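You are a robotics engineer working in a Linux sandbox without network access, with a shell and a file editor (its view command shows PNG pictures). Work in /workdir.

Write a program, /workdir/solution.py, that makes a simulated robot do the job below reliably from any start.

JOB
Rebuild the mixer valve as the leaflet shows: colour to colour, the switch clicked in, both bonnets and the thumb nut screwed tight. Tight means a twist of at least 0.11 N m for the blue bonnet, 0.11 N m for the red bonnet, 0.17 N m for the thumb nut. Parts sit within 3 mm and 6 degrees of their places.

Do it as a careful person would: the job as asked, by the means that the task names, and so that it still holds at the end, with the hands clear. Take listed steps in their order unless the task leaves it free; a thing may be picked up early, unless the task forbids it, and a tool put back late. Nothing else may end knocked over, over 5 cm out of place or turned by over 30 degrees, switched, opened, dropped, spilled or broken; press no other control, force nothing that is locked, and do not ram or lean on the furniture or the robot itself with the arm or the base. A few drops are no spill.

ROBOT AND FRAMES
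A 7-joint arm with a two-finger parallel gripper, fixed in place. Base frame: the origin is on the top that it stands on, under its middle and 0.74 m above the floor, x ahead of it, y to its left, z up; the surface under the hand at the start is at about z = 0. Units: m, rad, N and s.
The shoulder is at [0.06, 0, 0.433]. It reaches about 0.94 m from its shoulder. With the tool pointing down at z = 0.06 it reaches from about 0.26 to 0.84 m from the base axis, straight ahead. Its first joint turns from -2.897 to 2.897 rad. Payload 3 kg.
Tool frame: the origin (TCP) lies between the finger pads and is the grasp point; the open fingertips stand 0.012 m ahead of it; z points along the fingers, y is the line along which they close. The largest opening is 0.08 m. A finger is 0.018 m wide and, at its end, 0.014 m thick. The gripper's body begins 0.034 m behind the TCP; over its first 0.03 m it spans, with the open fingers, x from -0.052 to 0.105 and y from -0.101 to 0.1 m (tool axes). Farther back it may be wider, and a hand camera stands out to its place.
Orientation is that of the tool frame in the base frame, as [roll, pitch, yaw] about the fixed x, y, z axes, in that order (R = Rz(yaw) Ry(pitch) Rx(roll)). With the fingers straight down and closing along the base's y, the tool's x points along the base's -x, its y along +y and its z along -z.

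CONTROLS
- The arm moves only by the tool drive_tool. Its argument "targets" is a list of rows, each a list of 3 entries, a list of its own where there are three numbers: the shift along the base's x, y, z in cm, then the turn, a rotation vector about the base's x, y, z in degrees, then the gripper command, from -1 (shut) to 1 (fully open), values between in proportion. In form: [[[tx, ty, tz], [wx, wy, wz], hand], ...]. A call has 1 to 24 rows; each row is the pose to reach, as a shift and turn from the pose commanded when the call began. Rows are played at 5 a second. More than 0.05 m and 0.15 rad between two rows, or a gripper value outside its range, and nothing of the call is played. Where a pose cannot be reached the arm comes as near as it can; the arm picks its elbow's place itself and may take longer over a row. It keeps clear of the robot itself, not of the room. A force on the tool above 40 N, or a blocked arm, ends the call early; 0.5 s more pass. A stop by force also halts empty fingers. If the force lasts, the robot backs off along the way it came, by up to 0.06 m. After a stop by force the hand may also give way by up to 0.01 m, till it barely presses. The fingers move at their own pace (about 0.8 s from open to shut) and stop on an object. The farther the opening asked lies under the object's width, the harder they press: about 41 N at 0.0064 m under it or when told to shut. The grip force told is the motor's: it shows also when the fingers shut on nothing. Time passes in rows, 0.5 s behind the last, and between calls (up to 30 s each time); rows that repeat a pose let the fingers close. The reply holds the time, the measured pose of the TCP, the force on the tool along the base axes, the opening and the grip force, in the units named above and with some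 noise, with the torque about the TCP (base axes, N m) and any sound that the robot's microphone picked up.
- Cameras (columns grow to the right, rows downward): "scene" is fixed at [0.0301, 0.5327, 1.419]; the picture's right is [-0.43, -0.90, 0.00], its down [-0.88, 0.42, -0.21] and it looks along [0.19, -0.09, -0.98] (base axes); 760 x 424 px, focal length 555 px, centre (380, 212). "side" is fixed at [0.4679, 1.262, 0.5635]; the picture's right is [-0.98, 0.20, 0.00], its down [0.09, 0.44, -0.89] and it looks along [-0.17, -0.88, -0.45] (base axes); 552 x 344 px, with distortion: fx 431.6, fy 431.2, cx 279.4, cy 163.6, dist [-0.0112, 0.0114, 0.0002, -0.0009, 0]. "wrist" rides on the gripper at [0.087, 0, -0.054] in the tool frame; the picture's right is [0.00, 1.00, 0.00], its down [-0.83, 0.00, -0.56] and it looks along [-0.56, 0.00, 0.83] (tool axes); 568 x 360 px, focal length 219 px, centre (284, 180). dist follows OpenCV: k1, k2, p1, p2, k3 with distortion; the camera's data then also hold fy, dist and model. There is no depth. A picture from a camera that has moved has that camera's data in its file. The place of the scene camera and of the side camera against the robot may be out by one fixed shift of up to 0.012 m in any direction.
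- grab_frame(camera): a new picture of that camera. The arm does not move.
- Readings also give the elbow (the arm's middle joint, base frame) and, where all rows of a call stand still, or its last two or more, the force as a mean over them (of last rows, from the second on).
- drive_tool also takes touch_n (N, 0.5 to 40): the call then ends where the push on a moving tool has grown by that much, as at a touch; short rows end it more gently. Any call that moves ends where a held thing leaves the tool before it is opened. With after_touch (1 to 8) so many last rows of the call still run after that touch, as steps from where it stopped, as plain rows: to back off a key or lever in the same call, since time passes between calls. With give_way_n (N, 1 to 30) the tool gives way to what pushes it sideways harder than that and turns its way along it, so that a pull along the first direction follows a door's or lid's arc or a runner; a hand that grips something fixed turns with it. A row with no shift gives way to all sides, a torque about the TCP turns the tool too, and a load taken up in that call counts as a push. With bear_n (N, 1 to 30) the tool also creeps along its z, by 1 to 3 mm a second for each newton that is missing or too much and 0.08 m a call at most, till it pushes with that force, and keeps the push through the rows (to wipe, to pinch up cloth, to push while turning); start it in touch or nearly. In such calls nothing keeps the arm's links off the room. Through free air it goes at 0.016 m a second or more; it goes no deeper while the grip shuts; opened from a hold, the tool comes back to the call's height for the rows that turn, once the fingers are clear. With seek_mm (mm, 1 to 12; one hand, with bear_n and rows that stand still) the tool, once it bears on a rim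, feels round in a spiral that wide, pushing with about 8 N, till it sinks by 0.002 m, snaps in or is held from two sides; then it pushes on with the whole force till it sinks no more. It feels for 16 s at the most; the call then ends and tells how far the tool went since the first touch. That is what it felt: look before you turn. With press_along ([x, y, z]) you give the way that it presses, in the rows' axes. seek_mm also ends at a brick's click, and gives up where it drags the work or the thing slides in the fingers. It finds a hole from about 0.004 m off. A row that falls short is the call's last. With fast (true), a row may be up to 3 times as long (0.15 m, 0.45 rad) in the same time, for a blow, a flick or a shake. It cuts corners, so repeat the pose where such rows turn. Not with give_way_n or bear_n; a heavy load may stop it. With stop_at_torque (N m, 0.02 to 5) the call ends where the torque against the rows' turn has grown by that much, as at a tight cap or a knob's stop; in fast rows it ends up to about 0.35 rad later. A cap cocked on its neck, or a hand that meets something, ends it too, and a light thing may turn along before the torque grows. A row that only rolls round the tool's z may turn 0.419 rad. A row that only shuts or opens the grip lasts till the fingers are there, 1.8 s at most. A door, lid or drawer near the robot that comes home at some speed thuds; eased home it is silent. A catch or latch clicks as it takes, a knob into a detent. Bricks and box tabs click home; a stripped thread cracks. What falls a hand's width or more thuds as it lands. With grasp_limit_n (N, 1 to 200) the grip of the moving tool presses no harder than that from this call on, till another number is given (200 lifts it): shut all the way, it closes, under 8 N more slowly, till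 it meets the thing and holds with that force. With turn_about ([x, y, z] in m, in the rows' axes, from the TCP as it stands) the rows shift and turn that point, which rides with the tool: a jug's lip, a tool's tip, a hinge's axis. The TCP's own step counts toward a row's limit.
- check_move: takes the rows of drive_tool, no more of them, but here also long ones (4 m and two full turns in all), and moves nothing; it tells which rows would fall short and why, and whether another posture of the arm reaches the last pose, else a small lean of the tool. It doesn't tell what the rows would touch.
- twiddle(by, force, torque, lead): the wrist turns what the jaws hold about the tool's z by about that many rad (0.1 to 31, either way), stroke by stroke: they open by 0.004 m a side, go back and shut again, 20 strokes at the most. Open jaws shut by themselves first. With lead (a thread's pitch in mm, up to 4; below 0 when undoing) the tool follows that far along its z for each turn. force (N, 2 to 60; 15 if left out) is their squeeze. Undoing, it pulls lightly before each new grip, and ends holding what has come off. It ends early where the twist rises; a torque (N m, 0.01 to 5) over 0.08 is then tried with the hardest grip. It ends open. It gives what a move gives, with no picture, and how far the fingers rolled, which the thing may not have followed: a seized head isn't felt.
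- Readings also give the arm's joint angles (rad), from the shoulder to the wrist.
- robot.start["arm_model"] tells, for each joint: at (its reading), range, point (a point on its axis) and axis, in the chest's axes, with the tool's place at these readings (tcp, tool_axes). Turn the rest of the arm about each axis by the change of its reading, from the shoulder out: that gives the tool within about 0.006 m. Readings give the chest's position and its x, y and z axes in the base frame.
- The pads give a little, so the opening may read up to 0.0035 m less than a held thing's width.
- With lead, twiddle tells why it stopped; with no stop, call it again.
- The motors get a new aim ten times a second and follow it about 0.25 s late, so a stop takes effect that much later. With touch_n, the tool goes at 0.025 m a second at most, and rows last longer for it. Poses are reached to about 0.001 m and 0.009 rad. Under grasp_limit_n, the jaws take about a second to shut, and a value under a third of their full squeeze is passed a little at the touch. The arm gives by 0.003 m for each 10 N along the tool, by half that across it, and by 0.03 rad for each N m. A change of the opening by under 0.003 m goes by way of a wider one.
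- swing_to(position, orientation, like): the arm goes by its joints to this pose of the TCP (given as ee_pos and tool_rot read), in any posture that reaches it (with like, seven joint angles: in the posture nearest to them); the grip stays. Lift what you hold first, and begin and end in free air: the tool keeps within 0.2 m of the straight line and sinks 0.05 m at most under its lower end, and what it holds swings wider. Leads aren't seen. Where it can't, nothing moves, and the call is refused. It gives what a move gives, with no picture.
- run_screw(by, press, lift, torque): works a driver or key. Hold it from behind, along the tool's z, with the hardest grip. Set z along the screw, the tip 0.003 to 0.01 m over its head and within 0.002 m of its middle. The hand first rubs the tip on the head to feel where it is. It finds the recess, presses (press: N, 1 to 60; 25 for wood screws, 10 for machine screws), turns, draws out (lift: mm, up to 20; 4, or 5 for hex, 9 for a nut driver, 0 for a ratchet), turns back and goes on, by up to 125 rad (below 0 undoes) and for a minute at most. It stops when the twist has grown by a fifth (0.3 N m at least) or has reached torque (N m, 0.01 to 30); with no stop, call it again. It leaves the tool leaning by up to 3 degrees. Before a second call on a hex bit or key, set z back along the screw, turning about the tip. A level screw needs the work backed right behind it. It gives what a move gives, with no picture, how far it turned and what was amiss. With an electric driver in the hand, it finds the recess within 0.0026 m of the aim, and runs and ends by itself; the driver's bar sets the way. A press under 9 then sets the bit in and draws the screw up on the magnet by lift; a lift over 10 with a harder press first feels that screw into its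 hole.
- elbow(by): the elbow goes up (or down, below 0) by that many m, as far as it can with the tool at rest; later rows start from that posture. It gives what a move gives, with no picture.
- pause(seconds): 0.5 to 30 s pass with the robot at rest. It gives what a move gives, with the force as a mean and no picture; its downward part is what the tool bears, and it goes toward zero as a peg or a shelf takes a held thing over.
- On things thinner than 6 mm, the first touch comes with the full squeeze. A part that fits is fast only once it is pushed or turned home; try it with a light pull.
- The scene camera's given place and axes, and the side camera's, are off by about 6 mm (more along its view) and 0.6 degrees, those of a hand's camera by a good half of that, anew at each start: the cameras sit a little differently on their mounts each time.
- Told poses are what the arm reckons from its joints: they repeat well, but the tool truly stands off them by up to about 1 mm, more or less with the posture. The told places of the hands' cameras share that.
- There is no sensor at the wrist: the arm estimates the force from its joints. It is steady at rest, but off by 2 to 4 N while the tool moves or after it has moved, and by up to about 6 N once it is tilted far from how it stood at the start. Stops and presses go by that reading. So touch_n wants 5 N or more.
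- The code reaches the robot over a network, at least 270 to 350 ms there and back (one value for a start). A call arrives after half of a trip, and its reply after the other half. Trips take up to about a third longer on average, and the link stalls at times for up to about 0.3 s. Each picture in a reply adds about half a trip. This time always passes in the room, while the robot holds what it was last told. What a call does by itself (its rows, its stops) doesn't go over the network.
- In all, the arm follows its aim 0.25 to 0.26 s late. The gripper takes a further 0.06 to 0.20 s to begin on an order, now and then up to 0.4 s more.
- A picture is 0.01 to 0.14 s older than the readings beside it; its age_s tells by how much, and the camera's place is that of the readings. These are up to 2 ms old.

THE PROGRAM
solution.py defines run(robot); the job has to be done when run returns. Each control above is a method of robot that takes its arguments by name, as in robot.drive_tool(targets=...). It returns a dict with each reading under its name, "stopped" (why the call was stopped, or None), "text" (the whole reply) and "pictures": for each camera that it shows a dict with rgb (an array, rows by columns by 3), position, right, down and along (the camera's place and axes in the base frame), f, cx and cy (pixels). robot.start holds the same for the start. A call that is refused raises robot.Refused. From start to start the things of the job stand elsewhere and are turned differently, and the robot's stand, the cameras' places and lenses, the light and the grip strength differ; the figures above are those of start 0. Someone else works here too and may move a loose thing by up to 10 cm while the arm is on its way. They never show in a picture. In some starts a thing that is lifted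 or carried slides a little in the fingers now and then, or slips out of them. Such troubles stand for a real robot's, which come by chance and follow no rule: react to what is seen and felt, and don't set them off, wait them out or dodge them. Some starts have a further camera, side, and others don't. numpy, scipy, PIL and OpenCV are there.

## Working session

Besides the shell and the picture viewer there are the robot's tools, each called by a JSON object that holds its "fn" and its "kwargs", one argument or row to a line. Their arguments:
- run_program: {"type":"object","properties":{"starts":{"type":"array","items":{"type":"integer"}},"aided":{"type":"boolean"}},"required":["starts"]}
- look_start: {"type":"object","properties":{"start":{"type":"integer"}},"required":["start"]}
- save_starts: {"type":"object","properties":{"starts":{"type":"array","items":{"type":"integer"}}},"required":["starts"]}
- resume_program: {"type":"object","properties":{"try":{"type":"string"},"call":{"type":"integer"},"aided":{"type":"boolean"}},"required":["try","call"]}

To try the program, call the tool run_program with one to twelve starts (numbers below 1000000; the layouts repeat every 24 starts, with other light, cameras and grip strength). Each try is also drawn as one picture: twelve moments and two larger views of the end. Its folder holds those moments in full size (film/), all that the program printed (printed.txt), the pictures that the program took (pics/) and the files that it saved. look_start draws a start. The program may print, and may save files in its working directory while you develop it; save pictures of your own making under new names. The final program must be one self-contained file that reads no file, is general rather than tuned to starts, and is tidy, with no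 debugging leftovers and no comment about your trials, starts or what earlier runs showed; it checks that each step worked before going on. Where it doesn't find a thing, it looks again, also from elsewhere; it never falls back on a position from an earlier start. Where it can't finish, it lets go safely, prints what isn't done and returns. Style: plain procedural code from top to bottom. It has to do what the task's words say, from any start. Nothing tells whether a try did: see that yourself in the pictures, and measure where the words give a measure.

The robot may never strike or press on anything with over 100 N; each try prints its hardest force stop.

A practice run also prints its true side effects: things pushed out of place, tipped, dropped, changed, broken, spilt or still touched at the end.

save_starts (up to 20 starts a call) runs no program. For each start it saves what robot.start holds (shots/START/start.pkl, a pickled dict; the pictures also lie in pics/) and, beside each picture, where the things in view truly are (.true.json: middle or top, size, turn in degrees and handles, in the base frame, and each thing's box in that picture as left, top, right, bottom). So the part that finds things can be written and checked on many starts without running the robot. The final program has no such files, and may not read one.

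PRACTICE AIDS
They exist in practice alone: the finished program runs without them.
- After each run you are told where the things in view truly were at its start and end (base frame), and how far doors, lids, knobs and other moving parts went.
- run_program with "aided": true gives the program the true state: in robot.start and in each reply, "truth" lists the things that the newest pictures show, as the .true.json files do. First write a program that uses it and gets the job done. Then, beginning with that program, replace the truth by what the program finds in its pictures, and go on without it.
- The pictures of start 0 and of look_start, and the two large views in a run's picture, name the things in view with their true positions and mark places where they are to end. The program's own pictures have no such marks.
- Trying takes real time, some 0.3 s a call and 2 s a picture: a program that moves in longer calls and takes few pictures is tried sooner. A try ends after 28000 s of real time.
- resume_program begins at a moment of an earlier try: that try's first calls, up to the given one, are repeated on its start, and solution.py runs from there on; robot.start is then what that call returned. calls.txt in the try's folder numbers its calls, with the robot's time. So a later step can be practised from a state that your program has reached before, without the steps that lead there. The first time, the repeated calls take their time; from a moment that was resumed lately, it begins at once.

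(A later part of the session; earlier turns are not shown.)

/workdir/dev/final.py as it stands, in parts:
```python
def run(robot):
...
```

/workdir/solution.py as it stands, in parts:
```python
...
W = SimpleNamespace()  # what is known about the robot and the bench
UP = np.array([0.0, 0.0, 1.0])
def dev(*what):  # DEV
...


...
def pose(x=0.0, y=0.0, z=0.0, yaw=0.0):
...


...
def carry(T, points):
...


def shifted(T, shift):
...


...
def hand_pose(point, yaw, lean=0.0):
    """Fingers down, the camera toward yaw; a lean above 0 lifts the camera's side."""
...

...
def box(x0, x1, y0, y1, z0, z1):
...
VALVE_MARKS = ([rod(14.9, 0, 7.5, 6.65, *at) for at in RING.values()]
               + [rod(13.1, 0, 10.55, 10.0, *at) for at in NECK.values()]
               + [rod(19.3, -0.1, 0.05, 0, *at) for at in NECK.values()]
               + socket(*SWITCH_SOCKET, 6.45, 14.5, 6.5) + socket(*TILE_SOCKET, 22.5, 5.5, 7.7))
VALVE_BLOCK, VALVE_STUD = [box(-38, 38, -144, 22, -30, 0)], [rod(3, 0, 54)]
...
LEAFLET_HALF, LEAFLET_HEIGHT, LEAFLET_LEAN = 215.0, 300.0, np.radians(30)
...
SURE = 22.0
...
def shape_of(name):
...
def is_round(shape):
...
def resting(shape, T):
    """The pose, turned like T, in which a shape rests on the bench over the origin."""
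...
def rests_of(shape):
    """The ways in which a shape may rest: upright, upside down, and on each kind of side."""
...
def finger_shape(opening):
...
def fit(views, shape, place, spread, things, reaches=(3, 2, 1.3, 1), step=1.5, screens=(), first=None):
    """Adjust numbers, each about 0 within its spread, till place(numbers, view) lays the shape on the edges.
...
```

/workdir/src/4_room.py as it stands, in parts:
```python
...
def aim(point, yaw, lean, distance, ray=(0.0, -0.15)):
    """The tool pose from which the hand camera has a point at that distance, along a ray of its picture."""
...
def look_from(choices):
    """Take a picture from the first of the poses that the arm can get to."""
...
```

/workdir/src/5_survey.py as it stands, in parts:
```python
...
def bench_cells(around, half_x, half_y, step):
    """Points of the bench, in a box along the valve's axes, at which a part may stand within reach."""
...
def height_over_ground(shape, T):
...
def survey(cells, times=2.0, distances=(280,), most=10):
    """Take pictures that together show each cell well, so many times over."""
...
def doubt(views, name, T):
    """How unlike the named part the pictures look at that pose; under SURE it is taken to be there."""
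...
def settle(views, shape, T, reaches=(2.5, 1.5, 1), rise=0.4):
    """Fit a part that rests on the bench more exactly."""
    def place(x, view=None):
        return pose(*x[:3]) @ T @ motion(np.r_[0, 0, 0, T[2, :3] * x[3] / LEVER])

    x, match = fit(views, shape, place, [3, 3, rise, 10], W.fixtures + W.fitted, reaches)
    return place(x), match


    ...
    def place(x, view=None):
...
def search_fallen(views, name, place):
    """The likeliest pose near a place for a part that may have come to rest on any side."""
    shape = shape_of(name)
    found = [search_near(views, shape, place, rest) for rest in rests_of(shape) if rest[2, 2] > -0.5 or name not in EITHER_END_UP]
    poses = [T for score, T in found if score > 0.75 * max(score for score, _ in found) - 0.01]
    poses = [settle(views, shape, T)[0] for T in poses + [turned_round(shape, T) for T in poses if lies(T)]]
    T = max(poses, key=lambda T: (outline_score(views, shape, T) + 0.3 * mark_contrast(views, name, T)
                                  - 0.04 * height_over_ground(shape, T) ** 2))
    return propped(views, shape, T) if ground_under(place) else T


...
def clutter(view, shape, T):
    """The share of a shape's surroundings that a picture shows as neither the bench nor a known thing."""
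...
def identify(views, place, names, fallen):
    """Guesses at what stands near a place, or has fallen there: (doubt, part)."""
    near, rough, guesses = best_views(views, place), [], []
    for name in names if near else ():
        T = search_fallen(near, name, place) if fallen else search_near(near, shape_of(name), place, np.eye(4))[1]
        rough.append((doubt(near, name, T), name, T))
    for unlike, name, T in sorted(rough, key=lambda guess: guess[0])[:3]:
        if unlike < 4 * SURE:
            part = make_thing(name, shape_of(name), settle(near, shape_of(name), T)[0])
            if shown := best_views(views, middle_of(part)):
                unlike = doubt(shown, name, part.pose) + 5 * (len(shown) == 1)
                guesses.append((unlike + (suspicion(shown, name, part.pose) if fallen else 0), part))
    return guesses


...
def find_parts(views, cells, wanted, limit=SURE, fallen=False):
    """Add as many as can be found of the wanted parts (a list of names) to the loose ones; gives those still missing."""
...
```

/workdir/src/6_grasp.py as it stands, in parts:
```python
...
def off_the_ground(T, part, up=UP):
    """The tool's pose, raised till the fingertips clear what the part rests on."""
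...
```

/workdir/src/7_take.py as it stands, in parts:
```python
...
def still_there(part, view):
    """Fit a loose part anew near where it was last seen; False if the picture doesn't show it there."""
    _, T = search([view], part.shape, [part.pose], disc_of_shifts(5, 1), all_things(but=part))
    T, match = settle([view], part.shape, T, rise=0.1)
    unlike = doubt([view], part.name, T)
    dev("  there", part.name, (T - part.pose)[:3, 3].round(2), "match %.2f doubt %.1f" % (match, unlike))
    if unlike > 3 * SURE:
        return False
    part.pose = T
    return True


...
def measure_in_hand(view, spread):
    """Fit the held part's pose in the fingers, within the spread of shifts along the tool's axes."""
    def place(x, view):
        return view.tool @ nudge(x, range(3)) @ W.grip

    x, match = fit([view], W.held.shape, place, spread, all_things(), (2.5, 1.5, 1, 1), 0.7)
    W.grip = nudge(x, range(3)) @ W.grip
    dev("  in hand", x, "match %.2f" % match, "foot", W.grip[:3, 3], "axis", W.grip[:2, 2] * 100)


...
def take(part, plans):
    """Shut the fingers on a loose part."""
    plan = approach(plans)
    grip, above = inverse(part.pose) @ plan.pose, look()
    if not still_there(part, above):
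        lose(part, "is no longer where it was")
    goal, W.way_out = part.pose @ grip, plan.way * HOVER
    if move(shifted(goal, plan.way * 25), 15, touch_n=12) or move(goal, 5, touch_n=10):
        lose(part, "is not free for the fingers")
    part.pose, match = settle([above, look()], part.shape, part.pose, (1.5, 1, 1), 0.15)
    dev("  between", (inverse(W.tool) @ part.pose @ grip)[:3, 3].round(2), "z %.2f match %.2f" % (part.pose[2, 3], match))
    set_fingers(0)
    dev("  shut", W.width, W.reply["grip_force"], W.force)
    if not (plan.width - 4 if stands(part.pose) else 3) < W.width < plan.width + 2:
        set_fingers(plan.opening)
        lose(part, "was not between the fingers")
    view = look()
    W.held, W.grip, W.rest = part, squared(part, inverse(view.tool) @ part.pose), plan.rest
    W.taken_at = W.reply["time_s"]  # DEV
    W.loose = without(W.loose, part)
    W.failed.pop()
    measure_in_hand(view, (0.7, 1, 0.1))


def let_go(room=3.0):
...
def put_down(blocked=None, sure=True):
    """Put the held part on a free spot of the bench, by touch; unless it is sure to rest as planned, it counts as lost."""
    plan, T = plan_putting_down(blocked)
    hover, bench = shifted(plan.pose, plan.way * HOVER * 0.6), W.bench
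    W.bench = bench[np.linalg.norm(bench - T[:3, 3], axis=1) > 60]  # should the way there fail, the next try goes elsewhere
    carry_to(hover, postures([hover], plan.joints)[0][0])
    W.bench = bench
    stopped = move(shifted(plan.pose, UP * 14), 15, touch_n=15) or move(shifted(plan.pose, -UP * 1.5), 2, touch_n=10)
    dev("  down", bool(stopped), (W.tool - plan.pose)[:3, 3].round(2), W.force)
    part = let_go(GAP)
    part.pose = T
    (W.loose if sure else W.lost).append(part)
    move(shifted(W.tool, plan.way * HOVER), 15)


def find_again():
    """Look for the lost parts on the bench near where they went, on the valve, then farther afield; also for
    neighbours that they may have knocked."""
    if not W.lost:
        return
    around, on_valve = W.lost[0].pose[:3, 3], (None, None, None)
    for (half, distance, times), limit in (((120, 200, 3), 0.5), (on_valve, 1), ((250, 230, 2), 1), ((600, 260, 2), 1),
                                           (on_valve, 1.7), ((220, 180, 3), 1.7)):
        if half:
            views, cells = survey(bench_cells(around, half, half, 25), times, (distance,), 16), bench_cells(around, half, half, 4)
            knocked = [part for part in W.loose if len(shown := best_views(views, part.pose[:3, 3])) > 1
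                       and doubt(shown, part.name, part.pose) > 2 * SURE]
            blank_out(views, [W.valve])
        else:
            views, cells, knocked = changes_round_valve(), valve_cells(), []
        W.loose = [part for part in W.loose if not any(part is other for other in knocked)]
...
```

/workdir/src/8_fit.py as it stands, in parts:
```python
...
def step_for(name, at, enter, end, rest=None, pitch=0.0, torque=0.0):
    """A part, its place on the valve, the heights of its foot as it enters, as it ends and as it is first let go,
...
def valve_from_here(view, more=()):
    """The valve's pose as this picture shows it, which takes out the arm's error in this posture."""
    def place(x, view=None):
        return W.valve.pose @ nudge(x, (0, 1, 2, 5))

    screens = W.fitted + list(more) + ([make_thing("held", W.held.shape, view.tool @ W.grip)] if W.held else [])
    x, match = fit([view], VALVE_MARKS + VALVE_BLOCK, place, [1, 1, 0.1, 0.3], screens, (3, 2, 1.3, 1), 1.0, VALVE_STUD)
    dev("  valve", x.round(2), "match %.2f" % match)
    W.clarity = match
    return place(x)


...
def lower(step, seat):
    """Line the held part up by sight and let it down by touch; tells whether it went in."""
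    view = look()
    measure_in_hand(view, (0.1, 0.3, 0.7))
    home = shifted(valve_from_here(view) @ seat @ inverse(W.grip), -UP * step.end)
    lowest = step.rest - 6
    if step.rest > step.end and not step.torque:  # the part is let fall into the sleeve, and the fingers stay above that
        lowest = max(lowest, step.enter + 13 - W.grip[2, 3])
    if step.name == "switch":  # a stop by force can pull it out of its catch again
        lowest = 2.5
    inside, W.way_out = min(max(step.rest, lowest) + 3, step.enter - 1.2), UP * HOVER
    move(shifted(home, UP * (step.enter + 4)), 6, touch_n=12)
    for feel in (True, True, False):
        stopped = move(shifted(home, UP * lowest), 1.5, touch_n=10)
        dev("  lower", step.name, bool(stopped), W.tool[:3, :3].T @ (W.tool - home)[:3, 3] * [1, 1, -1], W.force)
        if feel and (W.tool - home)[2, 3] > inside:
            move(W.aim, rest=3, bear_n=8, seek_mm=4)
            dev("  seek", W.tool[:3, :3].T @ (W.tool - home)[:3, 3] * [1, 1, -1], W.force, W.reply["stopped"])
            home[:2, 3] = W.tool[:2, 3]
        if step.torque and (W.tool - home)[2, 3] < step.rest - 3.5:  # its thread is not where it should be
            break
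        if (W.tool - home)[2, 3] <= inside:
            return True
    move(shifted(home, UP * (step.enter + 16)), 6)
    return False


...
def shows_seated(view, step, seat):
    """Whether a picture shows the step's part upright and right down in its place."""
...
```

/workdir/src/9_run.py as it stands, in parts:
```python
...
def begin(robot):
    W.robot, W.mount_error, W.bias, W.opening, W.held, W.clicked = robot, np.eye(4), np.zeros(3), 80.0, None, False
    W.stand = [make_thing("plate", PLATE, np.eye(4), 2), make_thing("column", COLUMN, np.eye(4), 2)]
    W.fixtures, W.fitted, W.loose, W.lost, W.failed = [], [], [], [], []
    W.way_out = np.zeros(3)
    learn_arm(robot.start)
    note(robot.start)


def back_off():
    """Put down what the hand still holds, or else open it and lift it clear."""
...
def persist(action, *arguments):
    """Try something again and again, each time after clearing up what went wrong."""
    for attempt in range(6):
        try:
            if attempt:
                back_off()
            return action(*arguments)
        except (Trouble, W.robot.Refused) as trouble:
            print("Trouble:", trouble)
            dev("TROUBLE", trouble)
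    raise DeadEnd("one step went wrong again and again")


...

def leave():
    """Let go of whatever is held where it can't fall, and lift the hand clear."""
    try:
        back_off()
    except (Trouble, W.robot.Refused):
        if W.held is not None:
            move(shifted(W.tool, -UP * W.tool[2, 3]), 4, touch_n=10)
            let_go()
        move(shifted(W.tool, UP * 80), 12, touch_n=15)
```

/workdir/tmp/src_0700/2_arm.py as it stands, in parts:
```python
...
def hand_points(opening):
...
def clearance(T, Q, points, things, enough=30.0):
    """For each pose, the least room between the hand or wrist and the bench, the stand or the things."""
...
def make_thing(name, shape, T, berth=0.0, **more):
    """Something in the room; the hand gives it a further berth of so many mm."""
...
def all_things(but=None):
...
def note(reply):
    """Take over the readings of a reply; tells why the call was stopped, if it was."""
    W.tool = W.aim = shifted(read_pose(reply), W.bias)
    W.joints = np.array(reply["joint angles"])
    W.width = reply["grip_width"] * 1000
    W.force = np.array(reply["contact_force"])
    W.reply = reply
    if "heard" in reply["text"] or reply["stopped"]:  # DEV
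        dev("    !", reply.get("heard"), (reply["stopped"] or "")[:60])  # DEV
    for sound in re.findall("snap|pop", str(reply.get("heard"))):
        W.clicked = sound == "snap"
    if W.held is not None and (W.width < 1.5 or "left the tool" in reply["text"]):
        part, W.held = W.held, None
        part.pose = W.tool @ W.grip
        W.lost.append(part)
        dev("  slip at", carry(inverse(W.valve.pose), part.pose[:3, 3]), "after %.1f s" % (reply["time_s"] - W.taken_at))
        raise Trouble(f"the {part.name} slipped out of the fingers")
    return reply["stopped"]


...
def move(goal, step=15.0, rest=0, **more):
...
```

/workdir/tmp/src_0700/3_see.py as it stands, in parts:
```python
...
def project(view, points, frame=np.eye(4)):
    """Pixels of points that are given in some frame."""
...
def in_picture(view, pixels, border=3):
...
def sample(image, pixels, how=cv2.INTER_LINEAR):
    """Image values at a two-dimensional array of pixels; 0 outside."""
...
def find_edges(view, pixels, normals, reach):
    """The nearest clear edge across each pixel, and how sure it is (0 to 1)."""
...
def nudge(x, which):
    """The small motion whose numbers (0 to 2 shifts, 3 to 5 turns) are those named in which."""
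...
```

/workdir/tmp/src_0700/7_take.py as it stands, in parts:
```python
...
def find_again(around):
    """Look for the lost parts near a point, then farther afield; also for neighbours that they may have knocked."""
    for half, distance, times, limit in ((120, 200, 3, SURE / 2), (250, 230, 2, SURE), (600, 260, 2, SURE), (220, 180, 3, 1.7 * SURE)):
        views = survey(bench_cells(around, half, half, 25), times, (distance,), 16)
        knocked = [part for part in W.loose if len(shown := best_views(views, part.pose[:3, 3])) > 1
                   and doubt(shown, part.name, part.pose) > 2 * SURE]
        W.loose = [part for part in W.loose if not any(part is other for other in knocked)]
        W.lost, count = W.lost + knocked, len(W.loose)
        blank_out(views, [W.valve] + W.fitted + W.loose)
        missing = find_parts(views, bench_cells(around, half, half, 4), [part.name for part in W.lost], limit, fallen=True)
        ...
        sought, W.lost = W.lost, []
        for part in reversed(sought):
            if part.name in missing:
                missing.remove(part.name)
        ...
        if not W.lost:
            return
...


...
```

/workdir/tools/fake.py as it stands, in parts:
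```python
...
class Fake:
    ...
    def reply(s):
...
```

```bash
cd /workdir && cp -r src tmp/src_0940 && python3 - <<'E'
import re
def sub(f,a,b):
    s=open(f).read(); assert s.count(a)==1,(f,a,s.count(a)); open(f,'w').write(s.replace(a,b))
sub('src/7_take.py','''    for (half, distance, times), limit in (((120, 200, 3), 0.5), (on_valve, 1), ((250, 230, 2), 1), ((600, 260, 2), 1),
                                           (on_valve, 1.7), ((220, 180, 3), 1.7)):''','''    for (half, distance, times), limit in (((120, 200, 3), 0.5), ((250, 230, 2), 1), ((600, 260, 2), 1), (on_valve, 1),
                                           ((220, 180, 3), 1.7), (on_valve, 1.7)):''')
sub('src/7_take.py','''    """Look for the lost parts on the bench near where they went, on the valve, then farther afield; also for
    neighbours that they may have knocked."""''','''    """Look for the lost parts on the bench near where they went, farther afield, then on the valve; also for
    neighbours that they may have knocked."""''')
# settle gives the pose only
sub('src/5_survey.py','''    x, match = fit(views, shape, place, [3, 3, rise, 10], W.fixtures + W.fitted, reaches)
    return place(x), match''','''    return place(fit(views, shape, place, [3, 3, rise, 10], W.fixtures + W.fitted, reaches)[0])''')
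sub('src/5_survey.py','settle(views, shape, T)[0] for','settle(views, shape, T) for')
sub('src/5_survey.py','settle(near, shape_of(name), T)[0])','settle(near, shape_of(name), T))')
sub('src/7_take.py','T, match = settle([view]','T = settle([view]')
sub('src/7_take.py','''    unlike = doubt([view], part.name, T)
    dev("  there", part.name, (T - part.pose)[:3, 3].round(2), "match %.2f doubt %.1f" % (match, unlike))
    if unlike > 3 * SURE:''','''    dev("  there", part.name, (T - part.pose)[:3, 3].round(2), "doubt %.1f" % doubt([view], part.name, T))
    if doubt([view], part.name, T) > 3 * SURE:''')
sub('src/7_take.py','x, match = fit([view], W.held.shape','x, _ = fit([view], W.held.shape')
sub('src/7_take.py','''"match %.2f" % match, "foot"''','''"match %.2f" % _, "foot"''')
sub('src/7_take.py','part.pose, match = settle(','part.pose = settle(')
sub('src/7_take.py','''"z %.2f match %.2f" % (part.pose[2, 3], match))''','''"z %.2f" % part.pose[2, 3])''')
sub('src/7_take.py','''    stopped = move(shifted(plan.pose, UP * 14), 15, touch_n=15) or move(shifted(plan.pose, -UP * 1.5), 2, touch_n=10)
    dev("  down", bool(stopped),''','''    if not move(shifted(plan.pose, UP * 14), 15, touch_n=15):
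        move(shifted(plan.pose, -UP * 1.5), 2, touch_n=10)
    dev("  down", bool(W.reply["stopped"]),''')
sub('src/8_fit.py','''        stopped = move(shifted(home, UP * lowest), 1.5, touch_n=10)
        dev("  lower", step.name, bool(stopped),''','''        move(shifted(home, UP * lowest), 1.5, touch_n=10)
        dev("  lower", step.name, bool(W.reply["stopped"]),''')
sub('src/8_fit.py','''    x, match = fit([view], VALVE_MARKS + VALVE_BLOCK, place, [1, 1, 0.1, 0.3], screens, (3, 2, 1.3, 1), 1.0, VALVE_STUD)
    dev("  valve", x.round(2), "match %.2f" % match)
    W.clarity = match
''','''    x, W.clarity = fit([view], VALVE_MARKS + VALVE_BLOCK, place, [1, 1, 0.1, 0.3], screens, step=1.0, screens=VALVE_STUD)
    dev("  valve", x.round(2), "match %.2f" % W.clarity)
''')
sub('src/8_fit.py','''    screens = W.fitted + list(more) + ([make''','''    things = W.fitted + list(more) + ([make''')
sub('src/8_fit.py','''[1, 1, 0.1, 0.3], screens, step=1.0''','''[1, 1, 0.1, 0.3], things, step=1.0''')
sub('src/2_arm.py','''    W.force = np.array(reply["contact_force"])
''','''    W.force = np.array(reply["contact_force"])  # DEV
''')
sub('src/9_run.py','''        except (Trouble, W.robot.Refused) as trouble:
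            print("Trouble:", trouble)
            dev("TROUBLE", trouble)''','''        except W.setbacks as trouble:
            print("Trouble:", trouble)
            dev("TROUBLE", repr(trouble))''')
sub('src/9_run.py','''    W.way_out = np.zeros(3)
''','''    W.way_out = np.zeros(3)
    W.setbacks = (Trouble, robot.Refused, ValueError, IndexError)  # the last two: a search that came up empty
''')
sub('src/9_run.py','''def leave():
    """Let go of whatever is held where it can't fall, and lift the hand clear."""
    try:
        back_off()
    except (Trouble, W.robot.Refused):
        if W.held is not None:
            move(shifted(W.tool, -UP * W.tool[2, 3]), 4, touch_n=10)
            let_go()
        move(shifted(W.tool, UP * 80), 12, touch_n=15)
''','''def set_down_here():
    """Lower what the hand still holds till it rests on something, let it go and lift the hand."""
    if W.held is not None:
        move(shifted(W.tool, -UP * W.tool[2, 3]), 4, touch_n=10)
        let_go()
    move(shifted(W.tool, UP * 80), 12, touch_n=15)


def leave():
    """End with the hand empty and clear of the work."""
    for action in (back_off, set_down_here, set_down_here):
        try:
            return action()
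        except W.setbacks as trouble:
            print("Trouble:", trouble)
''')
E
cat > tools/strip.py <<'E'
"""Build the final solution.py: the library without its logging, plus run()."""
import glob,re,ast,sys
text="".join(open(f).read() for f in sorted(glob.glob('/workdir/src/[0-9]*.py')))+"\n"+open('/workdir/dev/final.py').read()
lines=[l for l in text.split("\n") if not l.strip().startswith("dev(") and not l.rstrip().endswith("# DEV")]
text=re.sub(r"\n{4,}","\n\n\n","\n".join(lines))
text=re.sub(r"([^\n])\n{1,2}(# -{20}|def )",lambda m:m.group(0) if m.group(1)!="x" and False else m.group(0),text)
out=sys.argv[1] if len(sys.argv)>1 else '/workdir/solution.py'
open(out,'w').write(text.rstrip("\n")+"\n")
tree=ast.parse(text)
# unused locals, globals and attributes of W
for fn in ast.walk(tree):
    if isinstance(fn,ast.FunctionDef):
        st={n.id for n in ast.walk(fn) if isinstance(n,ast.Name) and isinstance(n.ctx,ast.Store)}|{a.arg for a in fn.args.args}
        ld={n.id for n in ast.walk(fn) if isinstance(n,ast.Name) and isinstance(n.ctx,ast.Load)}
        if st-ld-{'_'}: print('unused in',fn.name,st-ld-{'_'})
loads={n.id for n in ast.walk(tree) if isinstance(n,ast.Name) and isinstance(n.ctx,ast.Load)}
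top=set()
for n in tree.body:
    if isinstance(n,(ast.FunctionDef,ast.ClassDef)): top.add(n.name)
    elif isinstance(n,ast.Assign): top|={m.id for t in n.targets for m in ast.walk(t) if isinstance(m,ast.Name)}
    elif isinstance(n,(ast.Import,ast.ImportFrom)): top|={(a.asname or a.name) for a in n.names}
print('unused globals',top-loads-{'run'})
import builtins
stores={n.id for n in ast.walk(tree) if isinstance(n,ast.Name) and isinstance(n.ctx,ast.Store)}|{a.arg for n in ast.walk(tree) if isinstance(n,ast.arguments) for a in n.args+n.kwonlyargs+[x for x in (n.vararg,n.kwarg) if x]}|{n.name for n in ast.walk(tree) if isinstance(n,(ast.FunctionDef,ast.ExceptHandler))}
print('undefined',loads-stores-top-set(dir(builtins)))
A=lambda c:{n.attr for n in ast.walk(tree) if isinstance(n,ast.Attribute) and isinstance(n.value,ast.Name) and n.value.id=='W' and isinstance(n.ctx,c)}
print('W never read',A(ast.Store)-A(ast.Load),'never set',A(ast.Load)-A(ast.Store))
L=text.split("\n"); print(len(L),'lines; over 120:',sum(len(l)>120 for l in L),'max',max(map(len,L)))
for i,l in enumerate(L):
    if re.match(r"(def |class |# ---)",l) and not (L[i-1]=="" and (L[i-2]=="" or L[i-2].startswith("# ---"))): print('blank lines before',i+1,l[:60])
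E
python3 tools/strip.py tmp/final.py
```

```text
unused in place {'view'}
unused in place {'view'}
unused in place {'view'}
unused globals set()
undefined set()
W never read set() never set set()
1840 lines; over 120: 40 max 136
```

```bash
cd /workdir && for f in src/*.py; do awk -v f=$f 'length($0)>120 && $0 !~ /^ *dev\(/ {print f":"NR": "$0}' $f; done
```

```text
src/2_arm.py:97:         return np.concatenate([clearance(T[k:k + 200], Q[k:k + 200], points, things, enough) for k in range(0, len(T), 200)])
src/2_arm.py:102:     balls += [(wrist + (elbow - wrist) * k + across * side, 62) for k, side in ((0.2, 80), (0.2, 0), (0.4, 55), (0.4, 0), (0.7, 0))]
src/2_arm.py:169:         rows = [[list((T - W.aim)[:3, 3] / 10), list(np.degrees(turn_between(W.aim, T))), W.opening / 40 - 1] for T in poses]
src/3_see.py:11:     return cv2.GaussianBlur(np.dstack([(gx * gx - gy * gy).sum(2), 2 * (gx * gy).sum(2)]) / energy[..., None], (0, 0), 0.6)
src/3_see.py:19:     return SimpleNamespace(rgb=rgb, edges=edge_map(rgb, grain), unknown=np.ones_like(rgb[..., 0]), grain=grain, on_hand=on_hand,
src/3_see.py:88:     return SimpleNamespace(red=np.clip((r - g) / top * 5 - 1.2, 0, 1), blue=np.clip(((b - r) * 0.5 + (b - g)) / top * 4 - 0.8, 0, 1),
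src/3_see.py:139:                 found.append((view, points, normals, *find_edges(view, project(view, points, place(x, view)), normals, reach)))
src/4_room.py:13:         maps[colour, part] = cv2.filter2D(sample(getattr(tint, colour), pixels), -1, band / band.sum() - 0.3 * core / core.sum())
src/4_room.py:24:         return np.maximum(sample(image, np.stack([columns[:, None] + c * dx - s * dy, rows[:, None] + s * dx + c * dy], -1)), 0)
src/4_room.py:40:     rim = np.array([(x, 0, z) for x in across for z in (0, LEAFLET_HEIGHT)] + [(k * LEAFLET_HALF, 0, z) for k in (-1, 1) for z in up])
src/4_room.py:53:                 total = total + ((sample(pale, a) - sample(pale, b)) * in_picture(view, a) * in_picture(view, b)).mean(1)
src/4_room.py:84:     W.fixtures = [W.valve, W.leaflet, make_thing("wall", [box(-900, 900, behind, behind + 300, -90, 900)], W.valve.pose, 5)]
src/4_room.py:126:     for turn, lean, distance, ray in ((-1.6, 0, 185, (0.3, -0.2)), (-1.2, 0.5, 190, (-0.25, -0.1)), (0, 0, 180, (-0.3, -0.2)),
src/4_room.py:129:         views.append(look_from([aim(middle, yaw, lean * k, distance + more, ray) for k, more in ((1, 0), (1, 30), (0.5, 50), (0, 90))]))
src/4_room.py:144:     first = least_squares(lambda x: np.r_[np.ravel([project(v, marks, place(x, v)) for v in views]) - np.ravel(spotted), x / spread],
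src/5_survey.py:48:     T = np.array([aim(spot, bearing(spot) + np.pi + turn, lean, distance) for spot in spots + [cells.mean(0)] for distance in distances
src/5_survey.py:106:                 total += found.reshape(len(shifts), -1) @ np.c_[normals[:, 0] ** 2 - normals[:, 1] ** 2, 2 * normals.prod(1)].ravel()
src/5_survey.py:142:         rings = [pixels_at(view, project(view, skin([rod(radius * k, top, top)], 1), T)[None]) for k in (0.2, 0.45, 0.7, 0.85)]
src/5_survey.py:210:     found = [search_near(views, shape, place, rest) for rest in rests_of(shape) if rest[2, 2] > -0.5 or name not in EITHER_END_UP]
src/5_survey.py:222:         for shape, T in [(thing.shape, thing.pose) for thing in things] + [(finger_shape(view.width), view.tool)] * view.on_hand:
src/5_survey.py:258:     return np.mean((np.linalg.norm(logs[:, [0, 2]] - logs[:, 1:2] - W.bench_tint, axis=1) > 0.25) * sample(view.unknown, ring).ravel())
src/5_survey.py:269:     return more + (np.mean([clutter(view, shape, T) for view in views]) / 0.08) ** 2 + (height_over_ground(shape, T) / 0.7) ** 2
src/5_survey.py:295:         shared = [spot for first, spot in spots if touches(first, middle_of(part), 8) or touches(part, middle_of(first), 8)]
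src/5_survey.py:311:     """Add as many as can be found of the wanted parts (a list of names) to the loose ones; gives those still missing."""
src/5_survey.py:334:     return cells[(cdist(cells, covered).min(1, initial=99) > 25) & (cdist(cells, beyond).min(1, initial=99) > 90)] * [1, 1, 0]
src/5_survey.py:346:             wanted = find_parts(fresh if afresh else W.first_views, bench_cells(middle, half_x, half_y, 4), wanted, limit)
src/6_grasp.py:31:     ease = (np.minimum(room, 8) + 3 * np.minimum(room - 4, 0) + 12 * slack - 3 * np.arccos(np.clip(-poses[:, 2, 2], -1, 1))
src/6_grasp.py:41:     poses = [part.pose @ hand_pose((x, 0, height), yaw) for yaw in yaws for x in ((-11, 11) if part.name == "tile" else (0,))]
src/6_grasp.py:109:             choices.append((off_the_ground(off_the_ground(T, part), part, turn[2, :3]), resting(part.shape, turn @ part.pose), width))
src/7_take.py:127:     """Put the held part on a free spot of the bench, by touch; unless it is sure to rest as planned, it counts as lost."""
src/7_take.py:130:     W.bench = bench[np.linalg.norm(bench - T[:3, 3], axis=1) > 60]  # should the way there fail, the next try goes elsewhere
src/7_take.py:151:             views, cells = survey(bench_cells(around, half, half, 25), times, (distance,), 16), bench_cells(around, half, half, 4)
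src/7_take.py:180:     hand = np.vstack([carry(shifted(plans[0].pose, plans[0].way * k), hand_points(plans[0].opening)) for k in (0, 20, 40)])
src/7_take.py:204:         parts = sorted((part for part in W.loose if part.name == name), key=lambda part: abs(span(part.pose[:3, 3]) - 500))
src/8_fit.py:6:     return SimpleNamespace(name=name, at=at, enter=enter, end=end, rest=end if rest is None else rest, pitch=pitch, torque=torque)
src/8_fit.py:17:          + [step_for("yoke", (0, 0), 44, 28), step_for("nut", (0, 0), 54, 45, 52, 1.25, 0.17), step_for("tile", TILE_SOCKET, 8, 0)])
src/8_fit.py:22:     yaws = np.arange(12) * np.pi / 6 if is_round(shape_of(step.name)) else np.array([0, np.pi]) + np.pi / 2 * (step.name == "switch")
src/8_fit.py:60:     if step.rest > step.end and not step.torque:  # the part is let fall into the sleeve, and the fingers stay above that
src/8_fit.py:136:     x, match = fit([view], shape, lambda x, _: T @ nudge(x, range(6)), [0.5, 0.5, 2, 3, 3, 1], all_things(), (3, 2, 1.3, 1), 0.7)
src/8_fit.py:147:     return any(shows_seated(look_from([aim(top, yaw + turn + more, 0, 175, ray) for more in (0, 0.8, -0.8, 1.6, -1.6)]), step, seat)
```

```bash
cd /workdir && python3 - <<'E'
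def sub(f,a,b):
    f='src/'+f; s=open(f).read(); assert s.count(a)==1,(f,a,s.count(a)); open(f,'w').write(s.replace(a,b))
sub('2_arm.py','''        return np.concatenate([clearance(T[k:k + 200], Q[k:k + 200], points, things, enough) for k in range(0, len(T), 200)])''',
'''        lots = [slice(k, k + 200) for k in range(0, len(T), 200)]
        return np.concatenate([clearance(T[lot], Q[lot], points, things, enough) for lot in lots])''')
sub('2_arm.py','''62) for k, side in ((0.2, 80)''','''62)
              for k, side in ((0.2, 80)''')
sub('2_arm.py','''W.opening / 40 - 1] for T in poses]''','''W.opening / 40 - 1]
                for T in poses]''')
sub('3_see.py','''    return cv2.GaussianBlur(np.dstack([(gx * gx - gy * gy).sum(2), 2 * (gx * gy).sum(2)]) / energy[..., None], (0, 0), 0.6)''',
'''    doubled = np.dstack([(gx * gx - gy * gy).sum(2), 2 * (gx * gy).sum(2)])
    return cv2.GaussianBlur(doubled / energy[..., None], (0, 0), 0.6)''')
sub('3_see.py','''grain=grain, on_hand=on_hand,
                           told=told,''','''grain=grain,
                           on_hand=on_hand, told=told,''')
sub('3_see.py','''- 1.2, 0, 1), blue=''','''- 1.2, 0, 1),
                           blue=''')
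sub('3_see.py','''                found.append((view, points, normals, *find_edges(view, project(view, points, place(x, view)), normals, reach)))''',
'''                pixels = project(view, points, place(x, view))
                found.append((view, points, normals, *find_edges(view, pixels, normals, reach)))''')
sub('4_room.py','''        maps[colour, part] = cv2.filter2D(sample(getattr(tint, colour), pixels), -1, band / band.sum() - 0.3 * core / core.sum())''',
'''        kernel = band / band.sum() - 0.3 * core / core.sum()
        maps[colour, part] = cv2.filter2D(sample(getattr(tint, colour), pixels), -1, kernel)''')
sub('4_room.py','''        return np.maximum(sample(image, np.stack([columns[:, None] + c * dx - s * dy, rows[:, None] + s * dx + c * dy], -1)), 0)''',
'''        spots = np.stack([columns[:, None] + c * dx - s * dy, rows[:, None] + s * dx + c * dy], -1)
        return np.maximum(sample(image, spots), 0)''')
sub('4_room.py','''(0, LEAFLET_HEIGHT)] + [(k''','''(0, LEAFLET_HEIGHT)]
                   + [(k''')
sub('4_room.py','''                total = total + ((sample(pale, a) - sample(pale, b)) * in_picture(view, a) * in_picture(view, b)).mean(1)''',
'''                shown = in_picture(view, a) & in_picture(view, b)
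                total = total + ((sample(pale, a) - sample(pale, b)) * shown).mean(1)''')
sub('4_room.py','''    W.fixtures = [W.valve, W.leaflet, make_thing("wall", [box(-900, 900, behind, behind + 300, -90, 900)], W.valve.pose, 5)]''',
'''    wall = make_thing("wall", [box(-900, 900, behind, behind + 300, -90, 900)], W.valve.pose, 5)
    W.fixtures = [W.valve, W.leaflet, wall]''')
sub('4_room.py','''(-0.25, -0.1)), (0, 0, 180, (-0.3, -0.2)),
                                      (1.5, 0, 175, (0, -0.1)), (2.1,''','''(-0.25, -0.1)),
                                      (0, 0, 180, (-0.3, -0.2)), (1.5, 0, 175, (0, -0.1)),
                                      (2.1,''')
sub('4_room.py','''distance + more, ray) for k, more in''','''distance + more, ray)
                                for k, more in''')
sub('4_room.py','''    first = least_squares(lambda x: np.r_[np.ravel([project(v, marks, place(x, v)) for v in views]) - np.ravel(spotted), x / spread],
                          np.zeros(10), loss="soft_l1").x
''','''
    def misfit(x):
        return np.r_[np.ravel([project(view, marks, place(x, view)) for view in views]) - np.ravel(spotted), x / spread]

    first = least_squares(misfit, np.zeros(10), loss="soft_l1").x
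''')
sub('5_survey.py','''lean, distance) for spot in spots + [cells.mean(0)] for distance in distances
''','''lean, distance)
                  for spot in spots + [cells.mean(0)] for distance in distances
''')
sub('5_survey.py','''                total += found.reshape(len(shifts), -1) @ np.c_[normals[:, 0] ** 2 - normals[:, 1] ** 2, 2 * normals.prod(1)].ravel()''',
'''                expected = np.c_[normals[:, 0] ** 2 - normals[:, 1] ** 2, 2 * normals.prod(1)]
                total += found.reshape(len(shifts), -1) @ expected.ravel()''')
sub('5_survey.py','''T)[None]) for k in (0.2, 0.45''','''T)[None])
                 for k in (0.2, 0.45''')
sub('5_survey.py','''for rest in rests_of(shape) if rest[2, 2] > -0.5''','''for rest in rests_of(shape)
             if rest[2, 2] > -0.5''')
sub('5_survey.py','''        for shape, T in [(thing.shape, thing.pose) for thing in things] + [(finger_shape(view.width), view.tool)] * view.on_hand:''',
'''        fingers = [(finger_shape(view.width), view.tool)] * view.on_hand
        for shape, T in [(thing.shape, thing.pose) for thing in things] + fingers:''')
sub('5_survey.py','''    return np.mean((np.linalg.norm(logs[:, [0, 2]] - logs[:, 1:2] - W.bench_tint, axis=1) > 0.25) * sample(view.unknown, ring).ravel())''',
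'''    foreign = np.linalg.norm(logs[:, [0, 2]] - logs[:, 1:2] - W.bench_tint, axis=1) > 0.25
    return np.mean(foreign * sample(view.unknown, ring).ravel())''')
sub('5_survey.py','''    return more + (np.mean([clutter(view, shape, T) for view in views]) / 0.08) ** 2 + (height_over_ground(shape, T) / 0.7) ** 2''',
'''    cluttered = np.mean([clutter(view, shape, T) for view in views])
    return more + (cluttered / 0.08) ** 2 + (height_over_ground(shape, T) / 0.7) ** 2''')
sub('5_survey.py','''for first, spot in spots if touches''','''for first, spot in spots
                  if touches''')
sub('5_survey.py','''"""Add as many as can be found of the wanted parts (a list of names) to the loose ones; gives those still missing."""''',
'''"""Add those of the wanted parts (a list of names) that can be found to the loose ones; gives the others."""''')
sub('5_survey.py','''    return cells[(cdist(cells, covered).min(1, initial=99) > 25) & (cdist(cells, beyond).min(1, initial=99) > 90)] * [1, 1, 0]''',
'''    clear = (cdist(cells, covered).min(1, initial=99) > 25) & (cdist(cells, beyond).min(1, initial=99) > 90)
    return cells[clear] * [1, 1, 0]''')
sub('5_survey.py','''            wanted = find_parts(fresh if afresh else W.first_views, bench_cells(middle, half_x, half_y, 4), wanted, limit)''',
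'''            cells = bench_cells(middle, half_x, half_y, 4)
            wanted = find_parts(fresh if afresh else W.first_views, cells, wanted, limit)''')
sub('6_grasp.py','''    ease = (np.minimum(room, 8) + 3 * np.minimum(room - 4, 0) + 12 * slack - 3 * np.arccos(np.clip(-poses[:, 2, 2], -1, 1))
''','''    slant = np.arccos(np.clip(-poses[:, 2, 2], -1, 1))
    ease = (np.minimum(room, 8) + 3 * np.minimum(room - 4, 0) + 12 * slack - 3 * slant
''')
sub('6_grasp.py','''    poses = [part.pose @ hand_pose((x, 0, height), yaw) for yaw in yaws for x in ((-11, 11) if part.name == "tile" else (0,))]''',
'''    offsets = (-11, 11) if part.name == "tile" else (0,)
    poses = [part.pose @ hand_pose((x, 0, height), yaw) for yaw in yaws for x in offsets]''')
sub('6_grasp.py','''            choices.append((off_the_ground(off_the_ground(T, part), part, turn[2, :3]), resting(part.shape, turn @ part.pose), width))''',
'''            T = off_the_ground(off_the_ground(T, part), part, turn[2, :3])
            choices.append((T, resting(part.shape, turn @ part.pose), width))''')
sub('7_take.py','''"""Put the held part on a free spot of the bench, by touch; unless it is sure to rest as planned, it counts as lost."""''',
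'''"""Put the held part on a free spot of the bench, by touch; unless sure to rest as planned, it counts as lost."""''')
sub('7_take.py','''    W.bench = bench[np.linalg.norm(bench - T[:3, 3], axis=1) > 60]  # should the way there fail, the next try goes elsewhere''',
'''    W.bench = bench[np.linalg.norm(bench - T[:3, 3], axis=1) > 60]  # should the way fail, another spot comes next''')
sub('7_take.py','''            views, cells = survey(bench_cells(around, half, half, 25), times, (distance,), 16), bench_cells(around, half, half, 4)''',
'''            views = survey(bench_cells(around, half, half, 25), times, (distance,), 16)
            cells = bench_cells(around, half, half, 4)''')
sub('7_take.py','''    hand = np.vstack([carry(shifted(plans[0].pose, plans[0].way * k), hand_points(plans[0].opening)) for k in (0, 20, 40)])''',
'''    best = plans[0]
    hand = np.vstack([carry(shifted(best.pose, best.way * k), hand_points(best.opening)) for k in (0, 20, 40)])''')
sub('7_take.py','''if part.name == name), key=lambda''','''if part.name == name),
                       key=lambda''')
sub('8_fit.py','''else rest, pitch=pitch''','''else rest,
                           pitch=pitch''')
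sub('8_fit.py','''1.25, 0.17), step_for("tile"''','''1.25, 0.17)]
         + [step_for("tile"''')
sub('8_fit.py','''    yaws = np.arange(12) * np.pi / 6 if is_round(shape_of(step.name)) else np.array([0, np.pi]) + np.pi / 2 * (step.name == "switch")
    return [pose(*step.at, step.end, yaw) for yaw in yaws]''','''    count, first = 12 if is_round(shape_of(step.name)) else 2, np.pi / 2 * (step.name == "switch")
    return [pose(*step.at, step.end, first + 2 * np.pi * k / count) for k in range(count)]''')
sub('8_fit.py','''# the part is let fall into the sleeve, and the fingers stay above that''','''# the part slides into the sleeve, and the fingers stay above that''')
sub('8_fit.py','''    x, match = fit([view], shape, lambda x, _: T @ nudge(x, range(6)), [0.5, 0.5, 2, 3, 3, 1], all_things(), (3, 2, 1.3, 1), 0.7)''',
'''    x, match = fit([view], shape, lambda x, _: T @ nudge(x, range(6)), [0.5, 0.5, 2, 3, 3, 1], all_things(), step=0.7)''')
sub('8_fit.py','''    return any(shows_seated(look_from([aim(top, yaw + turn + more, 0, 175, ray) for more in (0, 0.8, -0.8, 1.6, -1.6)]), step, seat)
               for turn, ray in ((0, (0, -0.66)), (1.5, (0, -0.1))))''','''    for turn, ray in ((0, (0, -0.66)), (1.5, (0, -0.1))):
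        view = look_from([aim(top, yaw + turn + more, 0, 175, ray) for more in (0, 0.8, -0.8, 1.6, -1.6)])
        if shows_seated(view, step, seat):
            return True
    return False''')
E
python3 tools/strip.py solution.py; grep -n "dev\b\|DEV\|open(\|truth\|pickle" solution.py; awk 'length($0)>120' solution.py; tail -75 solution.py; ls tmp/resume.txt
```

```text
unused in place {'view'}
unused in place {'view'}
unused in place {'view'}
unused globals set()
undefined set()
W never read set() never set set()
1877 lines; over 120: 0 max 120
# ---------------------------------------------------------------- the job

def begin(robot):
    W.robot, W.mount_error, W.bias, W.opening, W.held, W.clicked = robot, np.eye(4), np.zeros(3), 80.0, None, False
    W.stand = [make_thing("plate", PLATE, np.eye(4), 2), make_thing("column", COLUMN, np.eye(4), 2)]
    W.fixtures, W.fitted, W.loose, W.lost, W.failed = [], [], [], [], []
    W.way_out = np.zeros(3)
    W.setbacks = (Trouble, robot.Refused, ValueError, IndexError)  # the last two: a search that came up empty
    learn_arm(robot.start)
    note(robot.start)


def back_off():
    """Put down what the hand still holds, or else open it and lift it clear."""
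    if W.held is not None:
        return put_down(sure=False)
    for _ in range(2):
        set_fingers(max(W.opening, 12))
    move(shifted(W.tool, unit(2 * UP - W.tool[:3, 2]) * 50), 12, touch_n=15)


def persist(action, *arguments):
    """Try something again and again, each time after clearing up what went wrong."""
    for attempt in range(6):
        try:
            if attempt:
                back_off()
            return action(*arguments)
        except W.setbacks as trouble:
            print("Trouble:", trouble)
    raise DeadEnd("one step went wrong again and again")


def clear_round_valve():
    """Move those parts away from the valve that would be out of reach once it is built up."""
    find_again()
    finished = [make_thing(step.name, shape_of(step.name), W.valve.pose @ seats_of(step)[0]) for step in STEPS]
    for part in [part for part in W.loose if touches(W.valve, part.pose[:3, 3] + UP * DECK, 115)]:
        loose, W.loose, W.fitted = W.loose, [], finished
        boxed_in = not useful_grasps(part)
        W.loose, W.fitted = loose, []
        if boxed_in and part.name != "switch" and (plans := any_grasps(part)):
            take(part, plans)
            put_down()


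def set_down_here():
    """Lower what the hand still holds till it rests on something, let it go and lift the hand."""
    if W.held is not None:
        move(shifted(W.tool, -UP * W.tool[2, 3]), 4, touch_n=10)
        let_go()
    move(shifted(W.tool, UP * 80), 12, touch_n=15)


def leave():
    """End with the hand empty and clear of the work."""
    for action in (back_off, set_down_here, set_down_here):
        try:
            return action()
        except W.setbacks as trouble:
            print("Trouble:", trouble)


def run(robot):
    begin(robot)
    try:
        persist(find_all_parts, persist(measure_valve))
        persist(clear_round_valve)
        for step in STEPS:
            persist(fit_part, step)
    except DeadEnd as reason:
        print("Stopped:", reason)
    leave()
    undone = [step.name for step in STEPS[len(W.fitted):]] + ["the switch's click"] * (not W.clicked)
    print("Not done: " + ", ".join(undone) if undone else "The valve is rebuilt.")ls: cannot access 'tmp/resume.txt': No such file or directory
```

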